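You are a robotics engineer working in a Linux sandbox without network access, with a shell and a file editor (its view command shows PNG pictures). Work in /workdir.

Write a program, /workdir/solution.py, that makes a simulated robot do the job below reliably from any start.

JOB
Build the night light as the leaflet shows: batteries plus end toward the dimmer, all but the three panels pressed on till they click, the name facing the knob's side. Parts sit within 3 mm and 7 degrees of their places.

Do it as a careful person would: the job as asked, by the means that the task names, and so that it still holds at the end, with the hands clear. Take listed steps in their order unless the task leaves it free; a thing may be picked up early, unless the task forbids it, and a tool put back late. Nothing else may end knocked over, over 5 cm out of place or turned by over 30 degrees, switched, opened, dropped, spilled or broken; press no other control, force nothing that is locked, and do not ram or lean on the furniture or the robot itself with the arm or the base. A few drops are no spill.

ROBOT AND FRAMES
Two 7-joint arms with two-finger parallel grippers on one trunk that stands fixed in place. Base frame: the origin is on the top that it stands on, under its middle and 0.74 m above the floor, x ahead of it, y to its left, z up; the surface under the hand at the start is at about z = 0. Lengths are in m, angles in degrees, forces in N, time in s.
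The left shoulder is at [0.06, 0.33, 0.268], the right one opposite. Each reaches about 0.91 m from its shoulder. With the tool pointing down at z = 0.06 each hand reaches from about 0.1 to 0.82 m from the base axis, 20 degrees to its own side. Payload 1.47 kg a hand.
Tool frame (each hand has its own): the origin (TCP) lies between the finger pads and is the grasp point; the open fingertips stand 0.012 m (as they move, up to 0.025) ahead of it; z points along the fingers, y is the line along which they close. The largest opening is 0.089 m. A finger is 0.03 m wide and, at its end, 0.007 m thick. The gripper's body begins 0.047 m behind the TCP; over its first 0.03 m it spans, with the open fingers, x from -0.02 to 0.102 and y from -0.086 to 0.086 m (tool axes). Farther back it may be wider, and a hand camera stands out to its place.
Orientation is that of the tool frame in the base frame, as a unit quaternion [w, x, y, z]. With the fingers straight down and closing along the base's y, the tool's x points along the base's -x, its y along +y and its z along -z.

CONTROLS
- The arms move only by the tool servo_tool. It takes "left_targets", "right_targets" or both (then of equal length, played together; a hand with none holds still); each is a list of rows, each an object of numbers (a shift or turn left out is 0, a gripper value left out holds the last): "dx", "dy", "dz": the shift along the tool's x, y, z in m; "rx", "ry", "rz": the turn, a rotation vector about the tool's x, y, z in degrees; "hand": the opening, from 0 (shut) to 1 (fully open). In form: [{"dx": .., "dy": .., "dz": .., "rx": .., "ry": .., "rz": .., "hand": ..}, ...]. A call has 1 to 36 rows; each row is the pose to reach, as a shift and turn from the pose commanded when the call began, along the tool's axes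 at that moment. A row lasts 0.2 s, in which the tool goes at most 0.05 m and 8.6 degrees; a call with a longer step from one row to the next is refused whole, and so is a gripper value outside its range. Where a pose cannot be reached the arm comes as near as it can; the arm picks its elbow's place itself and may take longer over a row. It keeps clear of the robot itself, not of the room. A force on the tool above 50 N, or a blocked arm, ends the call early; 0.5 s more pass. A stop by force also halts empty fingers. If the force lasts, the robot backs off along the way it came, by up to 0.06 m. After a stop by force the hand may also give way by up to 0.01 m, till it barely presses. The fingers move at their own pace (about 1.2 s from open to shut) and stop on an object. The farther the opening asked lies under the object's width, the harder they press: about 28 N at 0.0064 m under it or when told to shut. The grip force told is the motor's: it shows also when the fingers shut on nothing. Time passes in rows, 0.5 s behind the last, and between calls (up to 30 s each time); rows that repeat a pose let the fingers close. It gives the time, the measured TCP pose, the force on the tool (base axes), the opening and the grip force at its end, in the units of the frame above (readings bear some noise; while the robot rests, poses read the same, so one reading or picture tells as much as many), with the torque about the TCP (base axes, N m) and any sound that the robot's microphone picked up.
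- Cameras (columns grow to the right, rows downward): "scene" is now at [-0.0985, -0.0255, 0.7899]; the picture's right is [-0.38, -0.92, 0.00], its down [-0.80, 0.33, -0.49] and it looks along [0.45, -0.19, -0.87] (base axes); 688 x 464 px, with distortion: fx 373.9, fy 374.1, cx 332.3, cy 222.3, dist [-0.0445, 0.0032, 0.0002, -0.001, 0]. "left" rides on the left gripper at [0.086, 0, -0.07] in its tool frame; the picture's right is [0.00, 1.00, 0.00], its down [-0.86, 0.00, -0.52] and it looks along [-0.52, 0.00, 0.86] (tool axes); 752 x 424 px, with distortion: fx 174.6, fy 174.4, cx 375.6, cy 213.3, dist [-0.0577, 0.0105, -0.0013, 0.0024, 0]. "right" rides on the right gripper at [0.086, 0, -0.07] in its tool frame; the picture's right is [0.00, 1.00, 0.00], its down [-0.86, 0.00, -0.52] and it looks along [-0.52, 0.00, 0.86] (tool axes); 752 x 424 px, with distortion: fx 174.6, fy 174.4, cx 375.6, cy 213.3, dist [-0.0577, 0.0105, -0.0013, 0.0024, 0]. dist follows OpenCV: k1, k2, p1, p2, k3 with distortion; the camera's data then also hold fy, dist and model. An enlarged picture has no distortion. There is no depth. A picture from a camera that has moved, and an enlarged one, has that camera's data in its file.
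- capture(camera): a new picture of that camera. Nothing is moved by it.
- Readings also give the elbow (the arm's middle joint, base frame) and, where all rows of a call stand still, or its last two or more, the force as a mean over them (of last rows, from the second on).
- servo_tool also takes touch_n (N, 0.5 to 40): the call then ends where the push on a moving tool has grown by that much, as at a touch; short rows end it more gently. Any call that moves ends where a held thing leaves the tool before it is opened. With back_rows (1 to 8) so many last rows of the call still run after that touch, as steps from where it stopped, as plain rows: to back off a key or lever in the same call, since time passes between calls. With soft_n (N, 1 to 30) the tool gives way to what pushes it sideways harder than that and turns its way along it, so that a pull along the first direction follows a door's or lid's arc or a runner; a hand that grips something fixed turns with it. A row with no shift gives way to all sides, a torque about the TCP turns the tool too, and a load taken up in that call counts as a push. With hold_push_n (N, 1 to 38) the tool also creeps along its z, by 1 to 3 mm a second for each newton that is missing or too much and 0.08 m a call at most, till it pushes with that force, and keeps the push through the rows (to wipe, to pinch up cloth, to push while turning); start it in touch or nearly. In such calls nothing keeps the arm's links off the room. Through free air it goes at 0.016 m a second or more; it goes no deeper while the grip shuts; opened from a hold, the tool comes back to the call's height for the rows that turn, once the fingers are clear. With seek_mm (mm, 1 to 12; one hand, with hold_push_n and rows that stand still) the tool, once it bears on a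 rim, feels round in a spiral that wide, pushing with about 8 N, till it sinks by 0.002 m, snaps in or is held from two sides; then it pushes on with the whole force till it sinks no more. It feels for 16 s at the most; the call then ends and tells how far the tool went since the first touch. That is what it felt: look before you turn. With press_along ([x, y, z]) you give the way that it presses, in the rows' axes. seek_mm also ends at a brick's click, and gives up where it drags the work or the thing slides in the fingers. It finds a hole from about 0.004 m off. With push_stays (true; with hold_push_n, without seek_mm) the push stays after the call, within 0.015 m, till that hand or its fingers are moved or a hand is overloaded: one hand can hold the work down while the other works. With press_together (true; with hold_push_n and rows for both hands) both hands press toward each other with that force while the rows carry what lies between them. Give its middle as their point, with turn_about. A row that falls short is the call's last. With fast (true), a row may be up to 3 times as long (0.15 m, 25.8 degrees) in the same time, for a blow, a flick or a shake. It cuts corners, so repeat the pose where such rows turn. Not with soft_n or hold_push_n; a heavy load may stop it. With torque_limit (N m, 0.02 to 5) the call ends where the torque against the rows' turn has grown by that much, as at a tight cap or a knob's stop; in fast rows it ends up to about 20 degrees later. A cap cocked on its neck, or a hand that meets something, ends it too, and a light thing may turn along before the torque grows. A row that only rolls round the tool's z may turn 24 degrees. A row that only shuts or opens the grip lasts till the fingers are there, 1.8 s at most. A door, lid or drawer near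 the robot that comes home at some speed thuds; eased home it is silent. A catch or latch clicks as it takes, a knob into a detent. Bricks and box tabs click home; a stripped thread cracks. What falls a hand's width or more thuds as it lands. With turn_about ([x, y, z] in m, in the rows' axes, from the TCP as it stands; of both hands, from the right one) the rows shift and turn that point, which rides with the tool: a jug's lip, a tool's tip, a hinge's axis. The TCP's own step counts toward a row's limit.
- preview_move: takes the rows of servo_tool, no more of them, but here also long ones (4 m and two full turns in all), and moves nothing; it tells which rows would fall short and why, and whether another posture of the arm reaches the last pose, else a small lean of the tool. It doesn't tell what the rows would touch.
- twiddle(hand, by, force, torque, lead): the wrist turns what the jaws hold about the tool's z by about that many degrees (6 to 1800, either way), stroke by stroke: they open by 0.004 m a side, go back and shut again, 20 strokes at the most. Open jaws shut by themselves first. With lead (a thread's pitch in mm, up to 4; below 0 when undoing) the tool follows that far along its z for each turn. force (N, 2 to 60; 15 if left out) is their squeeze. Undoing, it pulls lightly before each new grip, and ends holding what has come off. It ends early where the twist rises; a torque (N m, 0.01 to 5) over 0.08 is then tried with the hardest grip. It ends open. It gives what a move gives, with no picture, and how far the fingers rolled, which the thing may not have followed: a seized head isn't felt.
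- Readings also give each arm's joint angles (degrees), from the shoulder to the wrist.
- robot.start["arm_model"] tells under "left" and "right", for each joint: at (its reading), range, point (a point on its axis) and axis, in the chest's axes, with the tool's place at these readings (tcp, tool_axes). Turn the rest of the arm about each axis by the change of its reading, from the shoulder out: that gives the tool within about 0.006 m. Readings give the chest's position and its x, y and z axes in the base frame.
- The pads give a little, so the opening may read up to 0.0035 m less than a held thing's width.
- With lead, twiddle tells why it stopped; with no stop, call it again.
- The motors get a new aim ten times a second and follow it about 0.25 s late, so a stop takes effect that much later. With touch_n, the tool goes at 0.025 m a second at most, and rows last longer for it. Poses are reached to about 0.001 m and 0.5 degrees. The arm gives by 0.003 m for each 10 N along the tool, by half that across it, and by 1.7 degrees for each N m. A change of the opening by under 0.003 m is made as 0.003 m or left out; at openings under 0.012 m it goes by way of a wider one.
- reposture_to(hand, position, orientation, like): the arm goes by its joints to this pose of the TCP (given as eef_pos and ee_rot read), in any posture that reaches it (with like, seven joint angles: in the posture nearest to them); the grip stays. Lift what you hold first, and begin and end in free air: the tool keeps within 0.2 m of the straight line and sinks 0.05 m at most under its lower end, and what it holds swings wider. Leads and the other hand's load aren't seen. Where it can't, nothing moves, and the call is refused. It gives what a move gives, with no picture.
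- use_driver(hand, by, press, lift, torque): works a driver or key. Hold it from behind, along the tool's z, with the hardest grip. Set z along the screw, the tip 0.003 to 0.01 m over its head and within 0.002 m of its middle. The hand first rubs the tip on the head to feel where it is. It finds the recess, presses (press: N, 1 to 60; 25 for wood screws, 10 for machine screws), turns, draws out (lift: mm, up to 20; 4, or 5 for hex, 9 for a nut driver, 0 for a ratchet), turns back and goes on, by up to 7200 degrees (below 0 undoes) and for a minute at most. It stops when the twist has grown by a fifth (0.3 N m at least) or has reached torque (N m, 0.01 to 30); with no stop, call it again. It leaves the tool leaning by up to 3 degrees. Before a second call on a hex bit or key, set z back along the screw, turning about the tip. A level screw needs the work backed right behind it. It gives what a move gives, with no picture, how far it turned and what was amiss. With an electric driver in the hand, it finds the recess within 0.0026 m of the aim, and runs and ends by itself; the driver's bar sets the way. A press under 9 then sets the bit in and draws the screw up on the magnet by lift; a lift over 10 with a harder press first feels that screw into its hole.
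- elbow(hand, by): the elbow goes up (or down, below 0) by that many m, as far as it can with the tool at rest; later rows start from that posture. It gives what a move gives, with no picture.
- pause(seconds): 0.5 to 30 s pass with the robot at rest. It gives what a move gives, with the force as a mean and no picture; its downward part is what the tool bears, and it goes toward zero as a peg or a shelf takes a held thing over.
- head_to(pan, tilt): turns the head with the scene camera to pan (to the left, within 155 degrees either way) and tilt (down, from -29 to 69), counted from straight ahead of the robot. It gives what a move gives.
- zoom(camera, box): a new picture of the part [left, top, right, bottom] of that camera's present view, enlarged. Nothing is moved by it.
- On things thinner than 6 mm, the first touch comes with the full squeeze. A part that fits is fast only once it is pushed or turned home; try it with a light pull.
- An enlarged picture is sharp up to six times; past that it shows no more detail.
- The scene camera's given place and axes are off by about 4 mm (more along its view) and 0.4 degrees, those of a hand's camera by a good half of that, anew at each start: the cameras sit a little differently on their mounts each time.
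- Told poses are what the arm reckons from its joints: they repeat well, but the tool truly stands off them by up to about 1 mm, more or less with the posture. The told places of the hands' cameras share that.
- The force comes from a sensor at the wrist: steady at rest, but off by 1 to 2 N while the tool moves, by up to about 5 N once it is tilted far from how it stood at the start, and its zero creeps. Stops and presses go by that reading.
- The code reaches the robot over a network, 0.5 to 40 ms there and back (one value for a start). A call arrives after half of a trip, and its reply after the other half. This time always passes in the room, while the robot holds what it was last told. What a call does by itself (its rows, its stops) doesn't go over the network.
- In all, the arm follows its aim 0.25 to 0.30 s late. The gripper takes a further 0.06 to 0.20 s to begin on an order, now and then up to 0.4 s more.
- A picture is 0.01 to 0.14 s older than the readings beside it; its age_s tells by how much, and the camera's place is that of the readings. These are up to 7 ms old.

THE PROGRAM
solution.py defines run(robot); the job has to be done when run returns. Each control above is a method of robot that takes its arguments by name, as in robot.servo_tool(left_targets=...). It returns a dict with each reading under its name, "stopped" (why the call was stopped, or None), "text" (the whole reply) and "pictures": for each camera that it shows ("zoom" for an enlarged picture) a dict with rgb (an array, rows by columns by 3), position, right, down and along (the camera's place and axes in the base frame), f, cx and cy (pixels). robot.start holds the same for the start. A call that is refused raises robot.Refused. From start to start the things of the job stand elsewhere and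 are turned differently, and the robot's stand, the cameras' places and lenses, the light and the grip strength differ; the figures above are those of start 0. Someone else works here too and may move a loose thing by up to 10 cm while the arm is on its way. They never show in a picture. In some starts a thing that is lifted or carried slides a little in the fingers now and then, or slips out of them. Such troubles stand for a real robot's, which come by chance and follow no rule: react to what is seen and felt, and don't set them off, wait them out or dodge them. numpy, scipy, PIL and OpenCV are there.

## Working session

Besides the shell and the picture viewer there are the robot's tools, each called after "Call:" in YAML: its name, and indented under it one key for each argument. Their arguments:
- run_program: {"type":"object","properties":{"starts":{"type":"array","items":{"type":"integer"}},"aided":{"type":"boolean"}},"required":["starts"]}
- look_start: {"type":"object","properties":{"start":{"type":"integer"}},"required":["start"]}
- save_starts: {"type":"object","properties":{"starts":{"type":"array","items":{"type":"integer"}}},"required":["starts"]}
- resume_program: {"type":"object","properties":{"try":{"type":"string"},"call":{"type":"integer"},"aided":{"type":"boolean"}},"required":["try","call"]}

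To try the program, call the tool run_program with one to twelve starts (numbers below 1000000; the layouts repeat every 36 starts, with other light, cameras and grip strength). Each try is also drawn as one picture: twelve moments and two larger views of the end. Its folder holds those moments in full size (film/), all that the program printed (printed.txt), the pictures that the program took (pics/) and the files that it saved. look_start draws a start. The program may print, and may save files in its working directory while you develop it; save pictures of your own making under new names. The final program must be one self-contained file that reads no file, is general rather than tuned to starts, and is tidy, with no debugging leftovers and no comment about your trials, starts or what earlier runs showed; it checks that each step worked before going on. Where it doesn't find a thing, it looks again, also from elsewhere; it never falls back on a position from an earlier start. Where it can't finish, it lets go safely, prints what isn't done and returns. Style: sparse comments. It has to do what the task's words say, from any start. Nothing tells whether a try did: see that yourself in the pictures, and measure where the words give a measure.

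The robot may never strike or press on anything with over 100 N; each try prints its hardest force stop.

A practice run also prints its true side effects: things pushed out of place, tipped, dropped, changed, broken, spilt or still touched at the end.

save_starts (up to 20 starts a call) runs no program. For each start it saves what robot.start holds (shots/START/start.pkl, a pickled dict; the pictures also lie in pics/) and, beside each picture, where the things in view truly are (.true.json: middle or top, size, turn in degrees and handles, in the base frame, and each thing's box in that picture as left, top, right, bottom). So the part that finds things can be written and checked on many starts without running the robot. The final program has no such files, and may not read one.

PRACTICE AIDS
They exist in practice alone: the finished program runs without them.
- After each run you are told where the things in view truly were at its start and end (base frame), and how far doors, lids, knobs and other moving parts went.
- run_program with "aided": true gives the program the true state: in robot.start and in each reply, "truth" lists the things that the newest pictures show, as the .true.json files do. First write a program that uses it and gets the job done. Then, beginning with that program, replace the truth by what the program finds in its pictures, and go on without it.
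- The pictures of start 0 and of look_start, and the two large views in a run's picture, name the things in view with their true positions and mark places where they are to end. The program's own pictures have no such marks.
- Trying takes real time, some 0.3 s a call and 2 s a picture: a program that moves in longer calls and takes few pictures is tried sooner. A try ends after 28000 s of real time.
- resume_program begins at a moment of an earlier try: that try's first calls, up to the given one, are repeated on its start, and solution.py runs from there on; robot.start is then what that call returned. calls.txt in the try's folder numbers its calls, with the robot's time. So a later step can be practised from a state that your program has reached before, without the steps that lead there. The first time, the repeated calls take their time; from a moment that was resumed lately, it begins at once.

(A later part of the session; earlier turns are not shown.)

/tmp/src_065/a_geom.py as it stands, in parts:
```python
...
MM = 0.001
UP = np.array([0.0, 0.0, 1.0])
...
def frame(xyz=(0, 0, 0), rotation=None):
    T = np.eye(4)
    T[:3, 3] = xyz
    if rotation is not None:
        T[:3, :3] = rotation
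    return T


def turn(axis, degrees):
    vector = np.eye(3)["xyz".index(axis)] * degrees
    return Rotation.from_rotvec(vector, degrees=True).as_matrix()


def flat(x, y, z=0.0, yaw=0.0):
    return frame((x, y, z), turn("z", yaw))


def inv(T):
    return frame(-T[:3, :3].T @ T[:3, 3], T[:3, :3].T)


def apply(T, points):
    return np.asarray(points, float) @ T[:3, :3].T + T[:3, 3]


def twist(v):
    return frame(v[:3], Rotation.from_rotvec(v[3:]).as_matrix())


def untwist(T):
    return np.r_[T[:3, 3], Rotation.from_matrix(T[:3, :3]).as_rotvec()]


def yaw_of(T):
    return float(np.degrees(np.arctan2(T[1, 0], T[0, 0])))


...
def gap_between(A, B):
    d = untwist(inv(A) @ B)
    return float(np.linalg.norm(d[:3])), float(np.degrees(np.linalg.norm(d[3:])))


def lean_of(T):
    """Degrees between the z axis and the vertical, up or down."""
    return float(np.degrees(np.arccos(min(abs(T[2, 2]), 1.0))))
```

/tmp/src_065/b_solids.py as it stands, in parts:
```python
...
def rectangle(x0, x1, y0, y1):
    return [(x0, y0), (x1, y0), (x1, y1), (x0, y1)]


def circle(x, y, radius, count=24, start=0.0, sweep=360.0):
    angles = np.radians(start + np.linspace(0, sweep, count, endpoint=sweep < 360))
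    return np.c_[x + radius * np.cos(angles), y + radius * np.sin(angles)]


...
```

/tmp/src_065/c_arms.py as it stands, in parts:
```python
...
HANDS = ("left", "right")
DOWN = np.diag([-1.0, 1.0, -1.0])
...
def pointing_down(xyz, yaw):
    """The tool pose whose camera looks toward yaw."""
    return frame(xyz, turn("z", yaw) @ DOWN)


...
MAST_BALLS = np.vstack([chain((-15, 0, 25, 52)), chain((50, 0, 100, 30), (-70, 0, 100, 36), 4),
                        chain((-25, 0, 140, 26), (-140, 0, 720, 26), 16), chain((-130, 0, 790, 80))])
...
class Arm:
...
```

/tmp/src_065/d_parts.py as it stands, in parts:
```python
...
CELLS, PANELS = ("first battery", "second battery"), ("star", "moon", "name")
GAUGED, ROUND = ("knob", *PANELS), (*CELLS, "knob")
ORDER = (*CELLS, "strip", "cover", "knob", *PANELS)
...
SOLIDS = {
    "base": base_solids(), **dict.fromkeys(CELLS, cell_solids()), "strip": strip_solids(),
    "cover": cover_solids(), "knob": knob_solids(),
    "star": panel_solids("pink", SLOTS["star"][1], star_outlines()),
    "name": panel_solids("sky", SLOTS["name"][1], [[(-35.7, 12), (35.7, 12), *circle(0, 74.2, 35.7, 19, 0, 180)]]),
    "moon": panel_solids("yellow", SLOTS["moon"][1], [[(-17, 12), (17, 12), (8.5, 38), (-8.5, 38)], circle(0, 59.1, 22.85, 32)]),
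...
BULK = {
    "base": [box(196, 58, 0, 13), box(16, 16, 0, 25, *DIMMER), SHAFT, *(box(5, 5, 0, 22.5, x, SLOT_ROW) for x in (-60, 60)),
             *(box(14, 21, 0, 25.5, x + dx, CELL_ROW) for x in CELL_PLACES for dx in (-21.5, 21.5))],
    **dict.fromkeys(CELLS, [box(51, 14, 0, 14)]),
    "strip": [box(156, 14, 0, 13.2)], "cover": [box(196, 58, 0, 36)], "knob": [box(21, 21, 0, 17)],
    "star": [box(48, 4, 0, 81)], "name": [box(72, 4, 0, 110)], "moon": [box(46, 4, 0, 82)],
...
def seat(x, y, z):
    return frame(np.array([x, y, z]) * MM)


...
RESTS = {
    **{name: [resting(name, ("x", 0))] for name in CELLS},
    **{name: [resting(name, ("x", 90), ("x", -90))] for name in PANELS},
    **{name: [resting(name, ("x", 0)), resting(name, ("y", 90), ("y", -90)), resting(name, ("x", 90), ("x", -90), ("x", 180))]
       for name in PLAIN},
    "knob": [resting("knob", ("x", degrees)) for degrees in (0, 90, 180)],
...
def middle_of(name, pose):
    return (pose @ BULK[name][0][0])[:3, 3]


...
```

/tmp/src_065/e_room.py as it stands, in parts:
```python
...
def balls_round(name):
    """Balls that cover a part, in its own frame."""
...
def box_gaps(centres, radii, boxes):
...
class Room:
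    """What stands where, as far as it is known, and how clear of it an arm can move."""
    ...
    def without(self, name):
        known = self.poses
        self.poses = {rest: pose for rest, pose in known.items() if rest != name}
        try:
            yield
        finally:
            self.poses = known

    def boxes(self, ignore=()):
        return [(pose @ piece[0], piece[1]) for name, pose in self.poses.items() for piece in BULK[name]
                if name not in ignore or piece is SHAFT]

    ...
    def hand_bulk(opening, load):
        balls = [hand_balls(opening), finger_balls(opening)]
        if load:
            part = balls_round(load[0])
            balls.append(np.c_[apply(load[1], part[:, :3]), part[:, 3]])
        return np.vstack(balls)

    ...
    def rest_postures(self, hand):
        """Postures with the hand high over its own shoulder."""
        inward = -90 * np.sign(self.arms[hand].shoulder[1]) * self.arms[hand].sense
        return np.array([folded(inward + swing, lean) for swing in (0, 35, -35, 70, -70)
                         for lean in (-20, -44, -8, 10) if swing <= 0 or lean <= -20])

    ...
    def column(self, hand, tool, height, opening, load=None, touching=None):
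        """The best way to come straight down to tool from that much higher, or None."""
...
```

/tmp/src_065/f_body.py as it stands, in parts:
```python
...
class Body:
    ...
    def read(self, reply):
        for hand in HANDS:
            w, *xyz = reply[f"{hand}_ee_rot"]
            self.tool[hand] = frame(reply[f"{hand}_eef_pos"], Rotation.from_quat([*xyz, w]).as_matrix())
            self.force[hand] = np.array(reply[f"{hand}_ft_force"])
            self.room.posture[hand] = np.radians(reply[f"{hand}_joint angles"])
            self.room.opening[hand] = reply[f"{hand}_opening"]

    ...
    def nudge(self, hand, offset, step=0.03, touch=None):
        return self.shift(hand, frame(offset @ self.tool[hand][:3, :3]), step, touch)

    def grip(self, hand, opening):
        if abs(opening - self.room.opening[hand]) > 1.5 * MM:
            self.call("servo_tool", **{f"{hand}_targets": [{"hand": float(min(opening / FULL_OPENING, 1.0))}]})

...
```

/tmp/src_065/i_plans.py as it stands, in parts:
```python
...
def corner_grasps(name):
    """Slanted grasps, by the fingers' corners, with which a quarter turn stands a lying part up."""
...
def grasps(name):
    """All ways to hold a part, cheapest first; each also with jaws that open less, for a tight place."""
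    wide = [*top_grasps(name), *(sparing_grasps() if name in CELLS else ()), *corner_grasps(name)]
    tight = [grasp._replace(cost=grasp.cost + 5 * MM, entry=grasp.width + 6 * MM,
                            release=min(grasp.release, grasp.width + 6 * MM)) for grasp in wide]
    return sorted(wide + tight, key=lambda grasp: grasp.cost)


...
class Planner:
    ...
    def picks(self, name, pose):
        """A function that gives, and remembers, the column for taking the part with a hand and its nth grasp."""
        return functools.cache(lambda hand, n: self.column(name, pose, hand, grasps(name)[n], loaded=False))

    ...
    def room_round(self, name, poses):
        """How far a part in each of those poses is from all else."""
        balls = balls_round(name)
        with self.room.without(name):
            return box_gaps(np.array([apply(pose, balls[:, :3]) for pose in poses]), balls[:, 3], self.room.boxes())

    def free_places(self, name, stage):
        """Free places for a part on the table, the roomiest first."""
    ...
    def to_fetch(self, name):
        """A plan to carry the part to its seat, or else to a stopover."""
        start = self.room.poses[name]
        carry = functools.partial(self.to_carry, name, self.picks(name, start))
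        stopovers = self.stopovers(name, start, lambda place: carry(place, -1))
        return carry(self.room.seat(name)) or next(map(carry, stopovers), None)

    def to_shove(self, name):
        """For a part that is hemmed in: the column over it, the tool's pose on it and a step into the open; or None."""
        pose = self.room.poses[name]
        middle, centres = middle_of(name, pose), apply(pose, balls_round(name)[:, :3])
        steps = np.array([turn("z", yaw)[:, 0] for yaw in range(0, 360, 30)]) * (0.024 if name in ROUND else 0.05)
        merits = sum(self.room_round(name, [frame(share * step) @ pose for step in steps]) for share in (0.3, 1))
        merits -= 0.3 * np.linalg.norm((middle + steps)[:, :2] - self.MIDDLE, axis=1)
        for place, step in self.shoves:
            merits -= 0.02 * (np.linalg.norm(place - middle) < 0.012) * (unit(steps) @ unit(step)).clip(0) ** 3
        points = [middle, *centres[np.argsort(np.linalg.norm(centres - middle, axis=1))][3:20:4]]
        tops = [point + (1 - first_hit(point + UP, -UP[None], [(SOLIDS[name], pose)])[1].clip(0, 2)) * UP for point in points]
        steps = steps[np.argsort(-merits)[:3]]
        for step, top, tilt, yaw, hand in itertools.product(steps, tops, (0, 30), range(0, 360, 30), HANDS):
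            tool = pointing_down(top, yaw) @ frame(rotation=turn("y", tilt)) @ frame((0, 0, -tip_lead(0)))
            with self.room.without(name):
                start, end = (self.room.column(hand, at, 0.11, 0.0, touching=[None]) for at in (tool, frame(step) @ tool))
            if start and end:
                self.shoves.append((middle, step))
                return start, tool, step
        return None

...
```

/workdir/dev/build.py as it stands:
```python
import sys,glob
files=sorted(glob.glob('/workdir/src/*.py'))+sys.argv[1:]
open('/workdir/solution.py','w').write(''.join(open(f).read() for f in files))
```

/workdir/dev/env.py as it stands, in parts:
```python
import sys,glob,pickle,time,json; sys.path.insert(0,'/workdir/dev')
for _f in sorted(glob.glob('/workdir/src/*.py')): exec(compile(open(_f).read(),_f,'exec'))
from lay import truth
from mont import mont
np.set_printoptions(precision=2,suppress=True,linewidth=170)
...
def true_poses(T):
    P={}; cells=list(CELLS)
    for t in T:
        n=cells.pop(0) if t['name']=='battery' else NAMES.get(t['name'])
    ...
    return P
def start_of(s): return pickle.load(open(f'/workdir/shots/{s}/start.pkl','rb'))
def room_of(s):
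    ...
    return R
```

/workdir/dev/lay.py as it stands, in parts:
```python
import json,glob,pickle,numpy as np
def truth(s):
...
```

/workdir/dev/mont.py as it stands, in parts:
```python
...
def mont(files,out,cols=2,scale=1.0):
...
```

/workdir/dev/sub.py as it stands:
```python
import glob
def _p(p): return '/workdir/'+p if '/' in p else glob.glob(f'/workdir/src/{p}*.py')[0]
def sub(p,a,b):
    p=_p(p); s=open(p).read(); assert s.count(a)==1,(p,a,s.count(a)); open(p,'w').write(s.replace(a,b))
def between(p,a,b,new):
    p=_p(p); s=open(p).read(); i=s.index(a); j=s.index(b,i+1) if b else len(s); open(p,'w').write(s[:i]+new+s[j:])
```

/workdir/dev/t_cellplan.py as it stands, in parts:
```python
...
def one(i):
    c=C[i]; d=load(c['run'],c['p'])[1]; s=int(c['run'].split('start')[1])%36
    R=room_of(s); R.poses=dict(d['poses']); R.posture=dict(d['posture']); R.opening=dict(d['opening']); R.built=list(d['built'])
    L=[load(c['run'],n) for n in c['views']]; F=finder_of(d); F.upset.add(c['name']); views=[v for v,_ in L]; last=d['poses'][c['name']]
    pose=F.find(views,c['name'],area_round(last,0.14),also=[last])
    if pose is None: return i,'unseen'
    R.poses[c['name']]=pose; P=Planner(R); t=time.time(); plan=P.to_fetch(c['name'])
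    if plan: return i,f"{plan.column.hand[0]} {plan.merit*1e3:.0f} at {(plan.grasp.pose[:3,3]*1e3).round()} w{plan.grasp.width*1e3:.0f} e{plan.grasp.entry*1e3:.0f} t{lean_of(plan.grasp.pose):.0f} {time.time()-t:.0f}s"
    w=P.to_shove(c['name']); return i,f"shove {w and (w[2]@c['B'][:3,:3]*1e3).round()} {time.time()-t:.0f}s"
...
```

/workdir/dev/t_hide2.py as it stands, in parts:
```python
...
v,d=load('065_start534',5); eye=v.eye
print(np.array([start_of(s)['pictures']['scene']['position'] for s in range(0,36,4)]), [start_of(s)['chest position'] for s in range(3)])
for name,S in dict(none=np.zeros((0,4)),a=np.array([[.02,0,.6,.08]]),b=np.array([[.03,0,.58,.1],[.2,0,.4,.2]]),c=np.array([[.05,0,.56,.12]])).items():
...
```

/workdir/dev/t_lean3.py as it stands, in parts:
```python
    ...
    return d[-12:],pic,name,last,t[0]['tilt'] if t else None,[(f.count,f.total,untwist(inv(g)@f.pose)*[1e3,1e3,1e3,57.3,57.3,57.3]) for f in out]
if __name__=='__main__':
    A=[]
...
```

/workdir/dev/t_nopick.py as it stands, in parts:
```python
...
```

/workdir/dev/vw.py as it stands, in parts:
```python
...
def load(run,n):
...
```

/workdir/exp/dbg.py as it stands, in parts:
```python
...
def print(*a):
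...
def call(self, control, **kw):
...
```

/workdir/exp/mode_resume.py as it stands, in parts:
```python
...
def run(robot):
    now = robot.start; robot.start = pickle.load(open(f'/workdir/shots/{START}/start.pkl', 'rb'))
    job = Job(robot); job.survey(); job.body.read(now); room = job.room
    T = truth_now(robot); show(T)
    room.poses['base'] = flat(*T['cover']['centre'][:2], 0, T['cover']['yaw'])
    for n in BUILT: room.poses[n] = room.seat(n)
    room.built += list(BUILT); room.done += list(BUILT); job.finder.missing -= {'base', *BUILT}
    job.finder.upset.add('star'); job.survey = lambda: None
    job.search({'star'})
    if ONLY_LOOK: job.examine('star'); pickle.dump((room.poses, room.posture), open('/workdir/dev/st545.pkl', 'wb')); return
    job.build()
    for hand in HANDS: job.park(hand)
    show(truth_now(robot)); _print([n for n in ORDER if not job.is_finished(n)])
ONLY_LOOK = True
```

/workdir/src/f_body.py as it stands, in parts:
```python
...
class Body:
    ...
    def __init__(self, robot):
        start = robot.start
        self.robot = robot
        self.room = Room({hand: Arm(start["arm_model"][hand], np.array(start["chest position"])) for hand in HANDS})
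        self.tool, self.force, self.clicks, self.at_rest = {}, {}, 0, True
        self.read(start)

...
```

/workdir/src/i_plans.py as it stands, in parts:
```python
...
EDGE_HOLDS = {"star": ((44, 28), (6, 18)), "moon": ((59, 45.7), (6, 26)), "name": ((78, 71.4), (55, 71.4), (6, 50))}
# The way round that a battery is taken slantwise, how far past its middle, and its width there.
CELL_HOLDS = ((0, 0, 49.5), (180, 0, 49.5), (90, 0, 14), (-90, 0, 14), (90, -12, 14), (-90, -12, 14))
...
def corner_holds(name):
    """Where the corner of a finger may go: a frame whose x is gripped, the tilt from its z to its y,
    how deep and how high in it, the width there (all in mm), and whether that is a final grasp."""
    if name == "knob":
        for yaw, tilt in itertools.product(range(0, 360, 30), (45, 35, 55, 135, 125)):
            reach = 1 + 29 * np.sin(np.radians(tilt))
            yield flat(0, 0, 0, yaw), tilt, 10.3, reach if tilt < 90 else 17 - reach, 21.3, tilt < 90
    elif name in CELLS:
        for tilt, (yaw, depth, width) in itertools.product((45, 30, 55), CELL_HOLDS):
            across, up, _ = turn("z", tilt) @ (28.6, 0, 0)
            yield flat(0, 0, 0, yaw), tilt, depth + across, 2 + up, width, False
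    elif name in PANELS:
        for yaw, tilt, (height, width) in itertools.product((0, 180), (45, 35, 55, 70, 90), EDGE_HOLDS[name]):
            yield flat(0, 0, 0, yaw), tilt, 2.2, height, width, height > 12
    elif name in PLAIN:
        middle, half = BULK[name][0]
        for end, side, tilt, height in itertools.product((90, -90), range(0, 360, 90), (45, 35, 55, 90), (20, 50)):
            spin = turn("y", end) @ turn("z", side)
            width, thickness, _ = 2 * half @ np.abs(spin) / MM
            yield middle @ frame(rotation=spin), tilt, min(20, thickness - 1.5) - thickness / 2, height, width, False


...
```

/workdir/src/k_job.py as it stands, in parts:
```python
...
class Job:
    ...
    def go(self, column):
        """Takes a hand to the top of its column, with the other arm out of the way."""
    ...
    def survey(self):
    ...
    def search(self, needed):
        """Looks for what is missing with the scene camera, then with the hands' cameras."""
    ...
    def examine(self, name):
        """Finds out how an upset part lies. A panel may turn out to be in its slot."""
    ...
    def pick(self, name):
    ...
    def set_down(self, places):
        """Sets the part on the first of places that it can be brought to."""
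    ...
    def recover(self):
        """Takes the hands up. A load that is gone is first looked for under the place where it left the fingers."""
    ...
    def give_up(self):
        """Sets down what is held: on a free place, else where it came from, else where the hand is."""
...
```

View /workdir/pics/m.png

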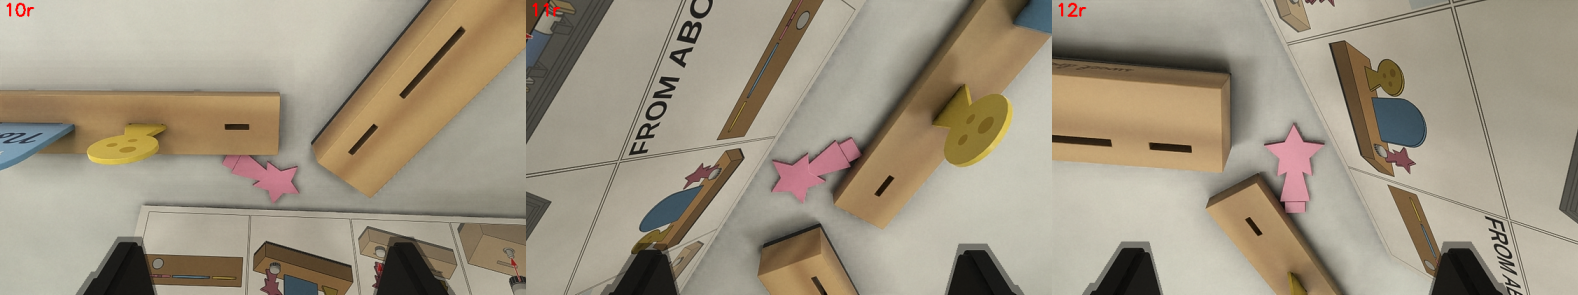

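```bash
cd /workdir/dev; nproc; cat > t_fallen.py <<'EOF'
from env import *
import multiprocessing as mp
def outline_pts(name):
    return np.vstack([s.samples[:,:3] for s in SOLIDS[name]])
def case(k):
    s=k%36; rng=np.random.default_rng(k); R=room_of(s); name=PANELS[(k//36)%3]
    for h in HANDS: R.posture[h]=R.rest_postures(h)[14]
    P=R.poses
    slot=P[name].copy()
    for n in ORDER[:ORDER.index(name)]: P[n]=R.seat(n); R.built.append(n); R.done.append(n)
    if 'stand' not in P: return None
    u=0 if rng.random()<.5 else rng.random()
    drop=slot[:2,3]*(1-u)+u*R.seat(name)[:2,3]
    with R.without(name): boxes=R.boxes()
    for _ in range(500):
        pose=flat(*(drop+rng.normal(0,.04,2)),0,rng.uniform(0,360))@RESTS[name][0][rng.integers(2)]
        pts=apply(pose,outline_pts(name)); pts=np.vstack([pts,pts+.01*UP])
        if box_gaps(pts[None],0.,boxes)[0]>0 and np.linalg.norm(pts[:,:2]-MAST_BALLS[0,:2],axis=1).min()>.06: break
    else: return None
    P[name]=pose
    return R,name
def job(k):
    c=case(k)
    if not c: return None
    R,name=c; t=time.time(); plan=Planner(R).to_fetch(name)
    return k,name,bool(plan),plan and plan.grasp.final,round(time.time()-t,1)
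if __name__=='__main__':
    ks=eval(sys.argv[1])
    with mp.Pool(int(sys.argv[2])) as p: out=[o for o in p.map(job,ks,1) if o]
    for n in PANELS: print(n,sum(o[2] for o in out if o[1]==n),'of',sum(o[1]==n for o in out),'final',sum(bool(o[3]) for o in out if o[1]==n), 'fails',[o[0] for o in out if o[1]==n and not o[2]])
    print('time',np.percentile([o[4] for o in out],[50,90,100]))
EOF
OMP_NUM_THREADS=1 PYTHONPATH=.:$PYTHONPATH timeout 570 python3 t_fallen.py "range(108)" $(nproc)
```

```text
2
star 30 of 36 final 28 fails [1, 7, 14, 23, 33, 35]
moon 31 of 36 final 20 fails [43, 49, 54, 55, 70]
name 35 of 36 final 27 fails [98]
time [ 0.9  5.6 14.6]
```

```bash
cd /workdir/dev; cat > t_shove.py <<'EOF'
from t_fallen import *
def c545():
    R=room_of(545); poses,post=pickle.load(open('/workdir/dev/st545.pkl','rb')) if 0 else (None,None)
def get(k):
    if k!=545: return case(k)
    st=start_of(545); R=Room({h:Arm(st['arm_model'][h],np.array(st['chest position'])) for h in HANDS})
    R.poses,R.posture=pickle.load(open('/workdir/dev/st545.pkl','rb')); R.opening=dict.fromkeys(HANDS,.089)
    R.built+=list(ORDER[:5]); R.done+=list(ORDER[:5]); return R,'star'
def px(p): p=np.atleast_2d(p); return np.int32(np.c_[200-(p[:,1]-C[1])*1000,170-(p[:,0]-C[0])*1000])
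def sim(k):
    global C
    R,name=get(k); PL=Planner(R); track=[R.poses[name]]; pen={}; ok=False; t=time.time()
    for i in range(8):
        if PL.to_fetch(name): ok=True; break
        way=PL.to_shove(name)
        if not way: break
        step=way[2]; pose=R.poses[name]
        move=step if step.shape==(4,4) else frame(step)
        for u in np.linspace(0,1,8):
            mid=frame(middle_of(name,pose)); at=mid@twist(u*untwist(inv(mid)@move@mid))@inv(mid)@pose
            pts=apply(at,outline_pts(name))
            for n in ('stand','base','board','leaflet'):
                if n in R.poses:
                    b=[(R.poses[n]@pl,np.r_[h[:2],1] if n!='leaflet' else h) for pl,h in BULK[n][:1]]
                    g=-box_gaps(pts[None],0.,b)[0]
                    if g>pen.get(n,0.002): pen[n]=g
        R.poses[name]=move@pose; track.append(R.poses[name])
    im=np.full((340,400,3),255,np.uint8); C=middle_of(name,track[0])
    for n,P in R.poses.items():
        if n in ('table',name): continue
        pl,h=BULK[n][-1 if n=='leaflet' else 0]; cv2.polylines(im,[px(apply(P@pl,np.array([(-1,-1,0),(1,-1,0),(1,1,0),(-1,1,0)])*h))],True,(0,0,0),1)
    for i,P in enumerate(track):
        for p in px(apply(P,outline_pts(name))): cv2.circle(im,tuple(p),1,(0,0,255) if i==0 else (0,160,0) if i==len(track)-1 else (255,150,150),-1)
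    txt=f"{k} {'ok' if ok else 'FAIL'} n{len(track)-1} "+' '.join(f'{n}{g*1e3:.0f}' for n,g in pen.items())
    cv2.putText(im,txt,(4,16),0,.55,(200,0,0),1); cv2.rectangle(im,(0,0),(399,339),(128,128,128))
    return im,txt+f' {time.time()-t:.0f}s'
if __name__=='__main__':
    with mp.Pool(2) as p: out=p.map(sim,eval(sys.argv[1]),1)
    print('; '.join(o[1] for o in out)); mont([o[0] for o in out],'/workdir/pics/m.png',5,0.8)
EOF
OMP_NUM_THREADS=1 PYTHONPATH=.:$PYTHONPATH timeout 570 python3 t_shove.py "[545,1,7,14,23,33,35,43,49,54,55,70,98]"
```

```text
545 ok n2 stand25 base12 3s; 1 ok n1  2s; 7 ok n4  4s; 14 FAIL n1 base29 5s; 23 ok n1  1s; 33 ok n1  4s; 35 ok n1  2s; 43 ok n2  3s; 49 ok n1  1s; 54 ok n1  1s; 55 ok n1  2s; 70 ok n1  1s; 98 ok n1  6s
```

View /workdir/pics/m.png

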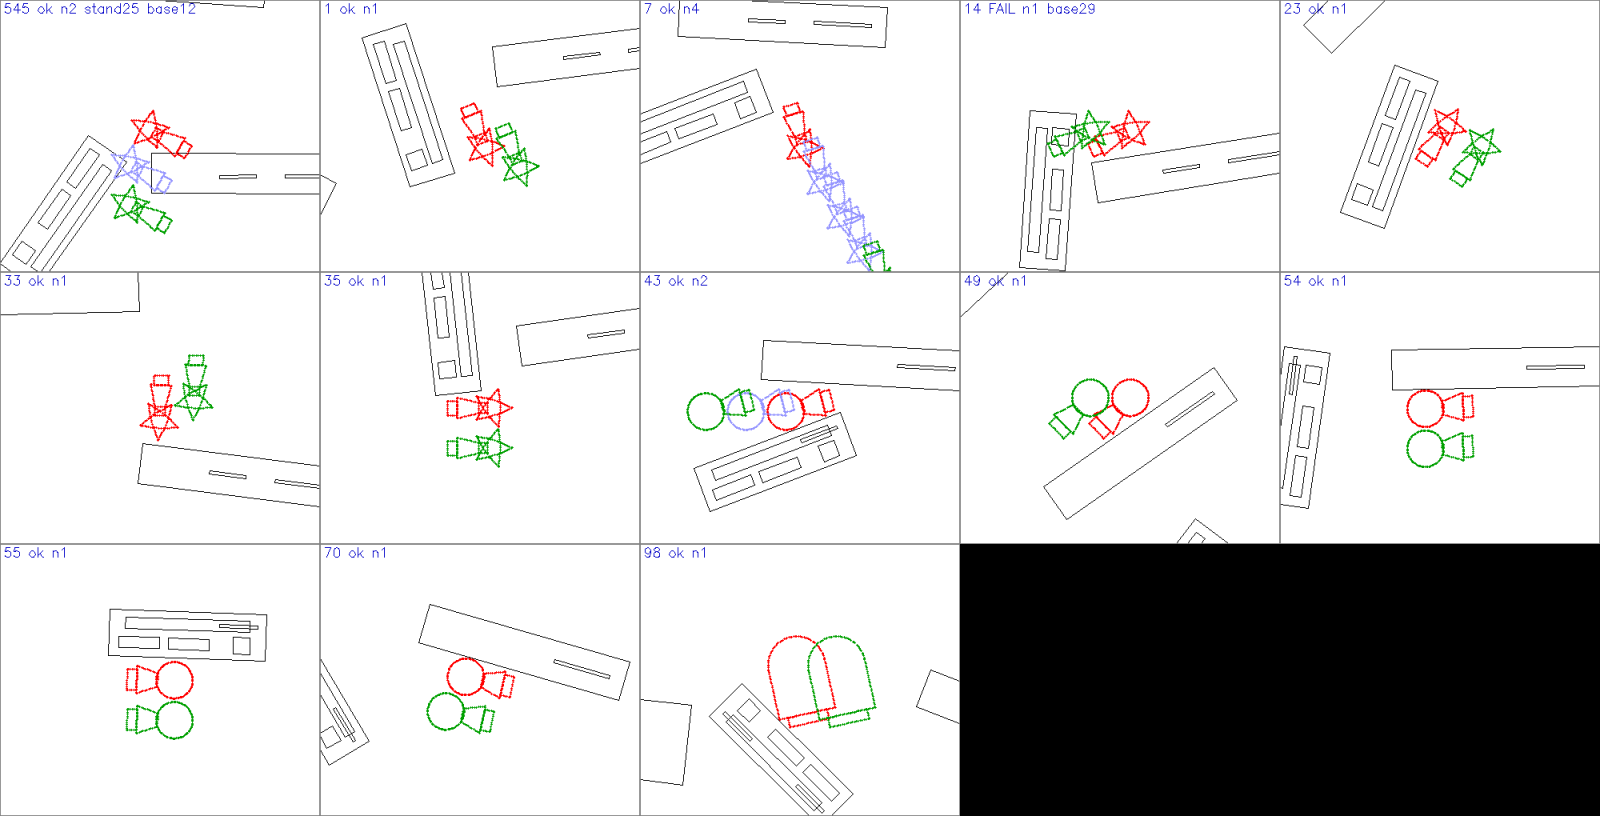

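```bash
cd /workdir/dev; cat > e23.py <<'EOF'
from sub import *
sub('i','''# The way round that a battery''','''# Pinches across a fallen panel's head: its height, its width, and each turn with how far up the finger then reaches.
PINCHES = {"star": (56, 47, ((0, 22), (72, 31), (-72, 31), (36, 15), (-36, 15))),
           "moon": (59.1, 45.7, ((20, 16), (-20, 16), (40, 20), (-40, 20))), "name": (74.2, 71.4, ((20, 20), (-20, 20)))}
# The way round that a battery''')
sub('i','''            yield flat(0, 0, 0, yaw), tilt, 2.2, height, width, height > 12
''','''            yield flat(0, 0, 0, yaw), tilt, 2.2, height, width, height > 12
        head, width, pinches = PINCHES[name]
        for yaw, (spin, height) in itertools.product((0, 180), pinches):
            yield flat(0, 0, head * MM, yaw) @ frame(rotation=turn("y", spin)), 90, 2.2, height, width, False
''')
EOF
PYTHONPATH=.:$PYTHONPATH python3 e23.py; cat > t_pinch.py <<'EOF'
from env import *
ims=[]
for name in PANELS:
    G=[g for g in corner_grasps(name) if not g.final and g.width>.03 and abs(g.pose[1,2])>.99 and g.pose[2,3]>.04]
    for g in G[:len(G)//2:2]:
        im=np.full((260,220,3),255,np.uint8); px=lambda p: np.int32(np.c_[110+p[:,0]*2000,245-p[:,2]*2000])
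        for p in px(np.vstack([s.samples[:,:3] for s in SOLIDS[name]])): cv2.circle(im,tuple(p),1,(0,0,255),-1)
        for side in (-1,1):
            h=g.width/2; cv2.polylines(im,[px(apply(g.pose,[(-.0143,side*h,.02),(.0143,side*h,.02),(.0143,side*(h+.007),.02),(-.0143,side*(h+.007),.02)]))],True,(0,0,0))
        ims.append(im)
mont(ims,'/workdir/pics/m.png',6,1)
EOF
OMP_NUM_THREADS=1 PYTHONPATH=.:$PYTHONPATH python3 t_pinch.py
```

```text
(no output)
```

View /workdir/pics/m.png

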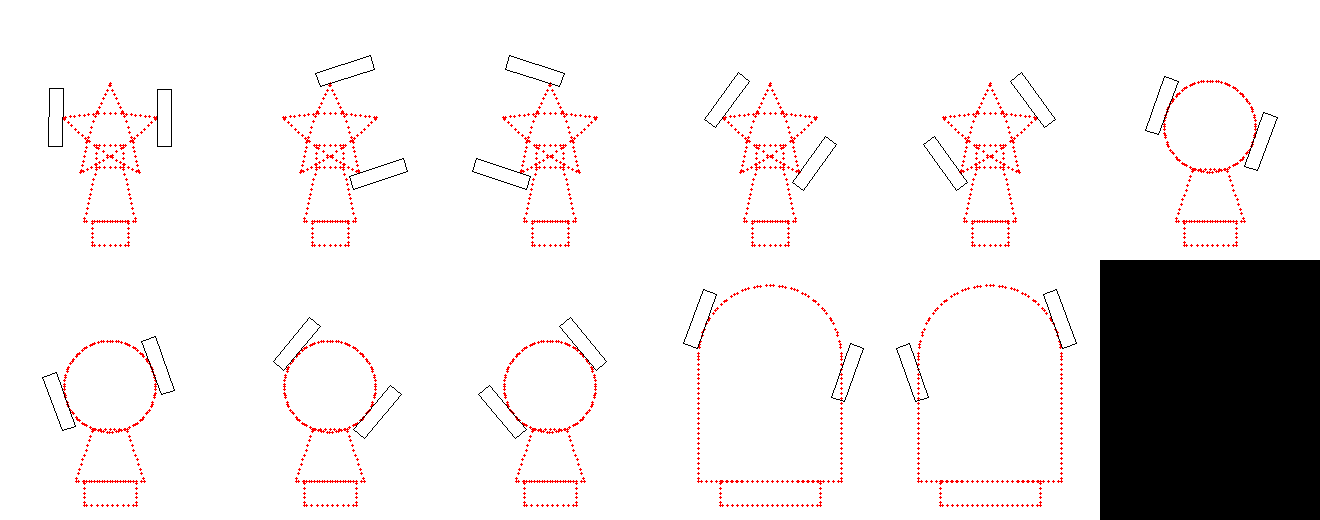

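```bash
cd /workdir/dev; cat > e23b.py <<'EOF'
from sub import *
between('i','# Pinches across a fallen','# The way round that a battery','''# Pinches across a fallen panel's head: its height, its width, the turn, and how far past its middle the finger reaches.
PINCHES = {"star": [(56, 47, *pinch) for pinch in ((0, 22), (72, 31), (-72, 31), (36, 15), (-36, 15))],
           "moon": [(59.1, 45.7, spin, 13 + abs(spin) / 5) for spin in (20, -20, 40, -40)], "name": []}
''')
sub('i','''        head, width, pinches = PINCHES[name]
        for yaw, (spin, height) in itertools.product((0, 180), pinches):
''','''        for yaw, (head, width, spin, height) in itertools.product((0, 180), PINCHES[name]):
''')
EOF
PYTHONPATH=.:$PYTHONPATH python3 e23b.py;  OMP_NUM_THREADS=1 PYTHONPATH=.:$PYTHONPATH timeout 570 python3 t_shove.py "[545,1,7,14,23,33,35,43,49,54,55,70,98]"; OMP_NUM_THREADS=1 PYTHONPATH=.:$PYTHONPATH timeout 400 python3 t_fallen.py "[*range(108,180),*range(216,288)]" 2
```

```text
545 ok n1 stand25 base7 4s; 1 ok n1  2s; 7 ok n4  5s; 14 ok n0  2s; 23 ok n0  10s; 33 ok n1  6s; 35 ok n0  13s; 43 ok n1  4s; 49 ok n0  3s; 54 ok n1  2s; 55 ok n1  2s; 70 ok n1  2s; 98 ok n1  7s
star 72 of 72 final 61 fails []
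moon 69 of 72 final 50 fails [144, 164, 166]
name 0 of 0 final 0 fails []
time [ 1.2   5.54 14.  ]
```

```bash
cd /workdir/dev; cat > t_545.py <<'EOF'
from t_shove import *
R,name=get(545); pose=R.poses[name]; PL=Planner(R); print('leaflet',R.poses['leaflet'][:3,3],yaw_of(R.poses['leaflet']))
out=[]
for g in grasps(name):
    tool=pose@g.pose
    if tool[2,2]>-.55 or abs(tool[2,1])>.65: continue
    B=R.hand_bulk(g.entry,None); c=apply(tool,B[:,:3])[None]
    gaps={n:box_gaps(c,B[:,3],[(P@pl,h) for pl,h in BULK[n]])[0] for n,P in R.poses.items() if n!=name}
    w=min(gaps,key=gaps.get); out.append((gaps[w],w,g.width,g.entry,lean_of(tool@frame(rotation=DOWN)),yaw_of(tool),g.final,[bool(PL.column(name,pose,h,g,False)) for h in HANDS] if gaps[w]>-.004 else None))
for o in sorted(out,key=lambda o:-o[0])[:10]: print(np.round(o[0]*1e3,1),o[1],np.round(o[2:6],3),*o[6:])
EOF
OMP_NUM_THREADS=1 PYTHONPATH=.:$PYTHONPATH python3 t_545.py
```

```text
leaflet [ 0.58 -0.02  0.  ] -94.0
0.2 leaflet [   0.05    0.05    0.   -155.42] False [False, False]
-0.6 leaflet [   0.05    0.06    0.   -155.42] False [False, False]
-4.8 stand [   0.03    0.03   35.   -119.42] True None
-5.5 leaflet [  0.05   0.06   0.   168.58] False None
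-5.7 leaflet [  0.05   0.05   0.   168.58] False None
-6.3 stand [   0.03    0.04   35.   -119.42] True None
-6.9 stand [ 0.05  0.05  0.   96.58] False None
-6.9 stand [  0.05   0.05   0.   -83.42] False None
-8.5 leaflet [  0.05   0.06   0.   -83.42] False None
-8.5 leaflet [ 0.05  0.06  0.   96.58] False None
```

```bash
cd /workdir/dev; cp ../src/i_plans.py /tmp/i_plans_e23.py; cat > e24.py <<'EOF'
from sub import *
sub('i','''        steps = np.array([turn("z", yaw)[:, 0] for yaw in range(0, 360, 30)]) * (0.024 if name in ROUND else 0.05)
        merits = sum(self.room_round(name, [frame(share * step) @ pose for step in steps]) for share in (0.3, 1))
        merits -= 0.3 * np.linalg.norm((middle + steps)[:, :2] - self.MIDDLE, axis=1)
''','''        lengths = [0.024] if name in ROUND else [0.05, 0.018]
        steps = np.array([length * turn("z", yaw)[:, 0] for length in lengths for yaw in range(0, 360, 30)])
        merits = sum(self.room_round(name, [frame(share * step) @ pose for step in steps]) for share in (0.3, 1))
        merits -= 0.3 * np.linalg.norm((middle + steps)[:, :2] - self.MIDDLE, axis=1)
''')
EOF
PYTHONPATH=.:$PYTHONPATH python3 e24.py;  OMP_NUM_THREADS=1 PYTHONPATH=.:$PYTHONPATH timeout 570 python3 t_shove.py "[545,1,7,33,43,54,55,70,98,144,164,166]"
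```

```text
545 ok n1 stand25 base7 3s; 1 ok n1  2s; 7 ok n4  4s; 33 ok n1  5s; 43 ok n1  3s; 54 ok n1  1s; 55 ok n1  2s; 70 ok n1  1s; 98 ok n1  6s; 144 ok n1  1s; 164 ok n1  1s; 166 ok n1  3s
```

```bash
cd /workdir/dev; cat > t_545b.py <<'EOF'
from t_shove import *
R,name=get(545); pose=R.poses[name]; PL=Planner(R); middle=middle_of(name,pose)
print('now',PL.room_round(name,[pose])*1e3)
for L in (.05,.018):
  for yaw in range(0,360,30):
    step=L*turn('z',yaw)[:,0]; g=[PL.room_round(name,[frame(s*step)@pose])[0]*1e3 for s in (.3,1)]
    R.poses[name]=frame(step)@pose; pk=PL.picks(name,R.poses[name]); ok=min(g)>-14 and any(pk(h,n) for h in HANDS for n in range(len(grasps(name)))); R.poses[name]=pose
    print(L,yaw,np.round(g),round(-300*np.linalg.norm((middle+step)[:2]-PL.MIDDLE)),ok)
EOF
OMP_NUM_THREADS=1 PYTHONPATH=.:$PYTHONPATH python3 t_545b.py
```

```text
now [-9.29]
0.05 0 [-13. -20.] -66 False
0.05 30 [-12. -20.] -61 False
0.05 60 [ -9. -16.] -54 False
0.05 90 [-9. -7.] -46 False
0.05 120 [-9. -9.] -40 False
0.05 150 [-9. -9.] -38 True
0.05 180 [-9. -9.] -42 True
0.05 210 [-9. -9.] -49 False
0.05 240 [-9. -9.] -57 True
0.05 270 [-9. -9.] -63 False
0.05 300 [-10. -19.] -67 False
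0.05 330 [-12. -20.] -68 False
0.018 0 [ -9. -14.] -58 False
0.018 30 [ -9. -13.] -56 False
0.018 60 [-9. -9.] -53 True
0.018 90 [-9. -9.] -50 True
0.018 120 [-9. -9.] -48 True
0.018 150 [-9. -9.] -48 True
0.018 180 [-9. -9.] -49 True
0.018 210 [-9. -9.] -51 True
0.018 240 [-9. -9.] -54 True
0.018 270 [-9. -9.] -57 True
0.018 300 [ -9. -10.] -58 False
0.018 330 [ -9. -13.] -59 False
```

```bash
cd /workdir/dev; cat > e24b.py <<'EOF'
from sub import *
between('i','''        """How far a part in each of those poses is from all else."""''','''    def free_places''','''        """How far a part in each of those poses is from all else; below 0, how much of it runs into something."""
        balls = balls_round(name)
        centres = np.vstack([apply(pose, balls[:, :3]) for pose in poses])
        with self.room.without(name):
            gaps = box_gaps(centres[:, None], balls[0, 3], self.room.boxes()).reshape(len(poses), -1)
        return np.maximum(gaps.min(1), 0) + np.minimum(gaps, 0).sum(1) / np.sqrt(len(balls))

''')
EOF
PYTHONPATH=.:$PYTHONPATH python3 e24b.py
python3 - <<'EOF'
s=open('/workdir/dev/t_fallen.py').read()
s=s.replace("    with R.without(name): boxes=R.boxes()","""    if k>=1000:
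        back=np.sign(P['stand'][:3,1]@(P['leaflet']-P['stand'])[:3,3]); drop=apply(P['stand'],[rng.uniform(-.15,.15),back*.045,0])[:2] if k<2000 else (P['base'][:2,3]+slot[:2,3])/2
    with R.without(name): boxes=R.boxes()""").replace("rng.normal(0,.04,2)","rng.normal(0,.04 if k<1000 else .015,2)")
open('/workdir/dev/t_fallen.py','w').write(s)
EOF
OMP_NUM_THREADS=1 PYTHONPATH=.:$PYTHONPATH timeout 570 python3 t_fallen.py "[*range(1000,1072),*range(2000,2072)]" 2
```

```text
star 26 of 27 final 16 fails [2063]
moon 43 of 50 final 22 fails [1013, 1016, 1024, 1029, 1040, 2005, 2008]
name 45 of 45 final 30 fails []
time [ 1.45  6.68 13.3 ]
```

```bash
cd /workdir/dev; OMP_NUM_THREADS=1 PYTHONPATH=.:$PYTHONPATH timeout 570 python3 t_shove.py "[545,1,7,33,43,54,98,2063,1013,1016,1024,1029,1040,2005,2008]"
```

```text
545 ok n6 stand6 base4 11s; 1 ok n1  3s; 7 ok n4  5s; 33 ok n1  4s; 43 ok n1  4s; 54 ok n1  1s; 98 ok n1  5s; 2063 ok n2  2s; 1013 ok n1  4s; 1016 ok n2  5s; 1024 ok n2 leaflet5 stand9 2s; 1029 ok n1  5s; 1040 ok n1  9s; 2005 ok n1  1s; 2008 ok n1  1s
```

View /workdir/pics/m.png

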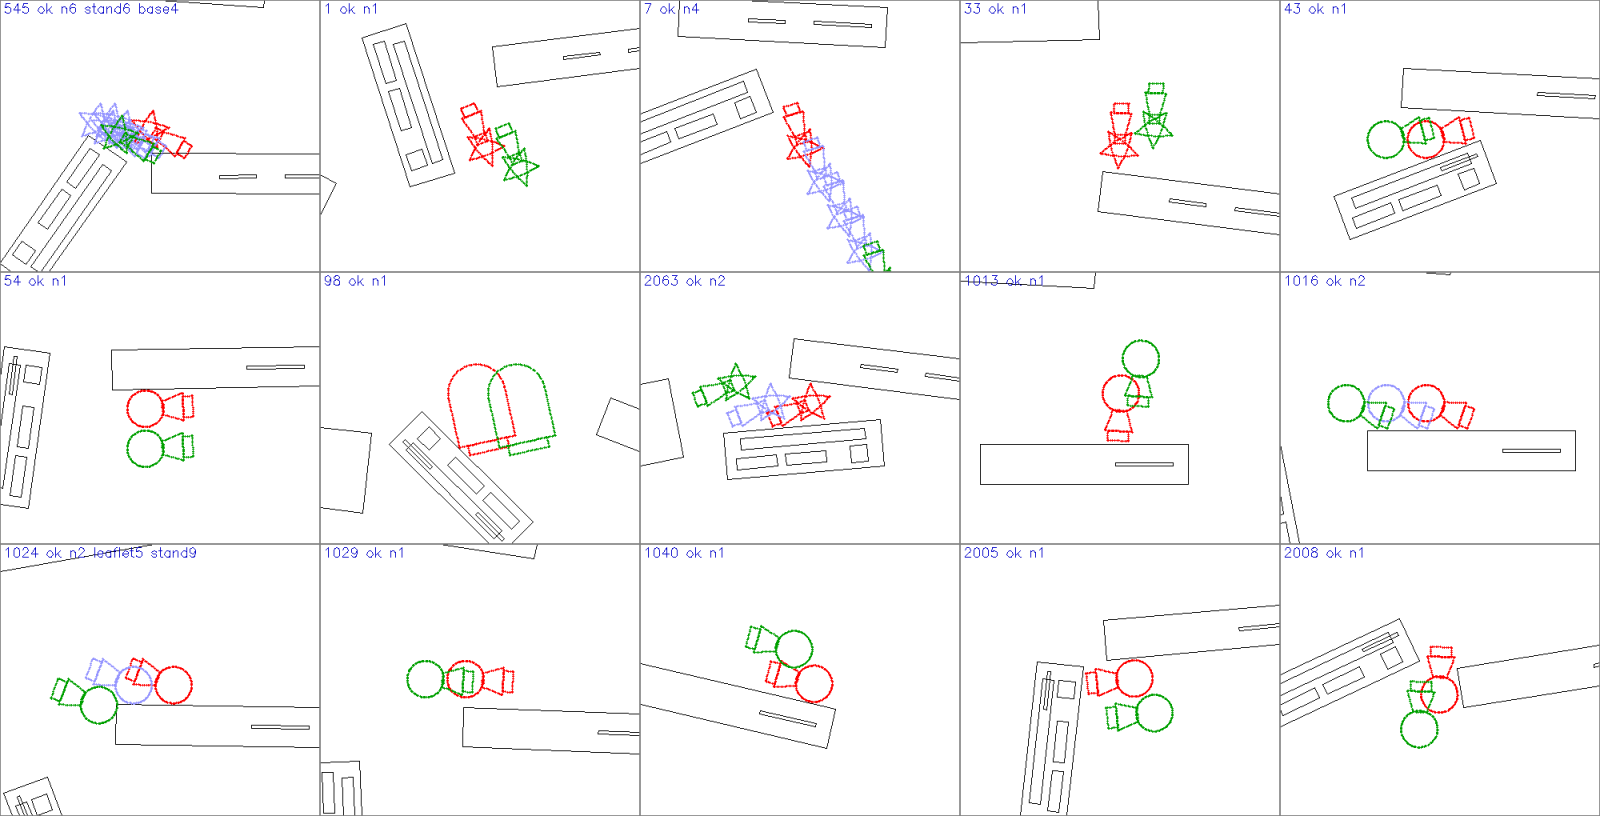

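```bash
cd /workdir; sed -i 's/^ONLY_LOOK = True/ONLY_LOOK = False/' exp/mode_resume.py; cat > exp/mode_pinch.py <<'EOF'


# debug: lays star and moon on the table and tries each pinch on them
_grasps = grasps
def run(robot):
    global grasps
    job = Job(robot); job.survey(); job.search({'base'}); room = job.room
    for name in ('star', 'moon'):
        grasps = _grasps
        try:
            job.pick(name); hand = job.hand
            spot = next(job.planner.free_places('name', 0))
            for yaw in range(0, 360, 45):
                column = room.column(hand, pointing_down(spot[:3, 3] * (1, 1, 0) + 0.2 * UP, yaw), 0, 0.004, room.load[hand])
                if column: break
            job.go(column); job.body.nudge(hand, -0.1 * UP); job.body.grip(hand, 0.03); job.body.call('pause', seconds=1); job.body.grip(hand, 0)
            job.recover(); job.examine(name)
        except Trouble as t: _print(name, 'setup', t); continue
        n = len(PINCHES[name]); pin = [*corner_grasps(name)][-4 * n:]
        for i, pinch in enumerate(PINCHES[name]):
            mine = [pin[2 * (i + n * face) + side] for face in (0, 1) for side in (0, 1)]
            grasps = lambda _: mine
            try:
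                if name in job.finder.upset: job.examine(name)
                job.misses = 0; job.pick(name)
                if not any(room.load.values()): _print(name, pinch[2:], 'no plan'); continue
                opening = room.opening[job.hand]
                places = [p for p in job.planner.free_places(name, 0) if np.linalg.norm(p[:2, 3] - job.origin[:2, 3]) > 0.05]
                job.set_down(places); said = room.poses[name]; job.finder.upset.add(name); job.examine(name)
                _print(name, pinch[2:], 'opening', round(opening * 1e3, 1), 'off', np.round(gap_between(frame(middle_of(name, said)), frame(middle_of(name, room.poses[name])))[0] * 1e3, 1),
                       round(float(np.degrees(np.arccos(np.clip(said[:3, 2] @ room.poses[name][:3, 2], -1, 1))))))
            except Trouble as t:
                _print(name, pinch[2:], t); job.recover(); job.finder.upset.add(name)
                if any(room.load.values()): job.give_up()
EOF
python3 dev/build.py exp/dbg.py exp/mode_resume.py
```

```text
(no output)
```

Call:
resume_program:
  try: "064_start545"
  call: 489
  aided: true

```text
start 545: the program ran to its end; ended at 1268 s after 490 calls; force stops 0; side effects: none; picture: runs/068_start545/film.png
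truly, at the start (base frame, m): night light base middle [0.348, 0.013, 0.026], turned 145.0 degrees; yellow moon panel middle [0.389, -0.204, 0.046], turned -90.0 degrees; blue name panel middle [0.389, -0.299, 0.06], turned -90.0 degrees; pink star panel middle [0.39, -0.129, 0.046], turned -90.0 degrees; battery middle [0.112, 0.132, 0.013], turned -84.0 degrees; battery middle [0.161, 0.137, 0.013], turned -84.0 degrees; white light strip middle [0.362, 0.196, 0.007], turned 156.0 degrees; wooden cover middle [0.144, -0.121, 0.018], turned -93.0 degrees; dimmer knob middle [0.137, 0.054, 0.009], turned 80.0 degrees; panel stand middle [0.389, -0.224, 0.009], turned -90.0 degrees; leaflet middle [0.58, -0.024, 0.133], turned -93.0 degrees; battery board middle [0.135, 0.134, 0.005], turned -84.0 degrees
truly, at the end (base frame, m): night light base middle [0.345, 0.019, 0.026], turned 147.0 degrees; yellow moon panel middle [0.392, -0.026, 0.073], turned 148.0 degrees; blue name panel middle [0.337, 0.008, 0.087], turned 148.0 degrees; pink star panel middle [0.284, 0.042, 0.073], turned 147.0 degrees; wooden cover middle [0.345, 0.019, 0.026], turned 148.0 degrees; dimmer knob middle [0.294, 0.065, 0.053], turned 73.0 degrees
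{'cover': ([0.346, 0.015, 0.026], 145.0, 0), 'stand': ([0.389, -0.224, 0.009], -91.0, 0), 'star': ([0.442, -0.107, 0.002], 151.0, 90), 'moon': ([0.389, -0.204, 0.046], -91.0, 0), 'name': ([0.389, -0.299, 0.06], -91.0, 0)}
Trouble: the fingers missed the star.
Trouble: stopped in row 3 (right hand): the held thing left the tool; the commanded pose is now the measured one.
{'cover': ([0.345, 0.019, 0.026], 148.0, 0), 'star': ([0.284, 0.042, 0.073], 147.0, 0), 'moon': ([0.392, -0.026, 0.073], 148.0, 0), 'name': ([0.337, 0.008, 0.087], 148.0, 0)}
[]
```

```bash
cd /workdir; python3 dev/t_nopick.py 068; grep -n "plan\|made\|grip\|PRINT\|set down\|near\|spot star" runs/068_start545/log.txt | cut -c1-150 | head -50; python3 dev/build.py exp/dbg.py exp/mode_pinch.py
```

```text
== 068_start545 M@12 Pstar:s0 M@15 Pstar:s0 M@18 Pstar:s0 M@21 Pstar:s0 M@24 Pstar:s0 M@27 Pstar:s0 M@30 Pstar:r-23t70 g0 <32:fingers missed star> Pstar:r-20t70 g26 <34:held thing left tool> M@37 Pstar:r-23t55 g28 Pmoon:r19 g4 Pname:r19 g4
13:[34/12]   made star [ 422.4 -142.     2. ] -29.4 err [0.1 0.9 0. ] 179.6 tilt 90
14:[34/12] plan star shove 0 [0.   0.05 0.  ] 0
25:[66/15]   made star [423.4 -97.1   2. ] -30.0 err [0.6 0.8 0. ] -180.0 tilt 90
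26:[66/15] plan star shove 0 [0.01 0.02 0.  ] 0
38:[99/18]   made star [431.3 -82.    2. ] -30.4 err [-0.2  0.3  0. ] 179.6 tilt 90
39:[99/18] plan star shove 0 [-0.01 -0.02  0.  ] 0
49:[131/21]   made star [430.5 -84.2   2. ] -30.9 err [0.  1.1 0. ] -179.9 tilt 90
50:[131/21] plan star shove 0 [0.01 0.02 0.  ] 0
62:[165/24]   made star [433.7 -70.8   2. ] -34.1 err [-0.1  1.3  0. ] 179.9 tilt 90
63:[165/24] plan star shove 0 [0.   0.05 0.  ] 0
75:[200/27]   made star [442.4 -36.1   2. ] -26.7 err [-0.4  0.4  0. ] -179.7 tilt 90
76:[200/27] plan star shove 0 [-0.02  0.04  0.  ] 0
88:[233/30]   made star [451.7 -12.6   2. ] -5.4 err [-0.5  1.2  0. ] -179.4 tilt 90
89:[233/30] plan star right -23.4 [ -0.   -25.22  38.76] 70
91:[245/32]   near star [451.2 -13.7   2. ] -5.5 err [-0.8 -0.   0. ] -179.5 tilt 90
92:[249/32]    grip 0.0
93:[250/32] PRINT Trouble: the fingers missed the star.
94:[252/32] plan star right -20.0 [ -0.   -25.22  38.76] 70
96:[260/34]   near star [451.3 -13.3   2. ] -3.8 err [0.  0.6 0. ] -179.8 tilt 90
97:[264/34]    grip 0.0264
99:[265/34] PRINT Trouble: stopped in row 3 (right hand): the held thing left the tool; the commanded pose is now the measured one.
102:[280/37]   made star [451.9 -13.7   2. ] -3.6 err [-0.7  1.2  0. ] -179.6 tilt 90
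103:[280/37] plan star right -22.8 [ -0.   -25.64  46.04] 55
105:[289/39]   near star [452.  -14.4   2. ] -3.5 err [-0.6  0.5  0. ] -179.5 tilt 90
106:[293/39]    grip 0.0276
144:[346/44] plan moon right 19.0 [ 0.    0.   76.65] 0
149:[358/46]   near moon [ 389.3 -204.8    5. ] -90.7 err [0.8 0.3 0. ] 0.3 tilt 0
150:[362/46]    grip 0.004
192:[416/52] plan name right 19.0 [  0.     0.   102.65] 0
197:[426/54]   near name [ 388.8 -299.1    5. ] -90.6 err [ 0.1 -0.2  0. ] 0.4 tilt 0
198:[430/54]    grip 0.004
```

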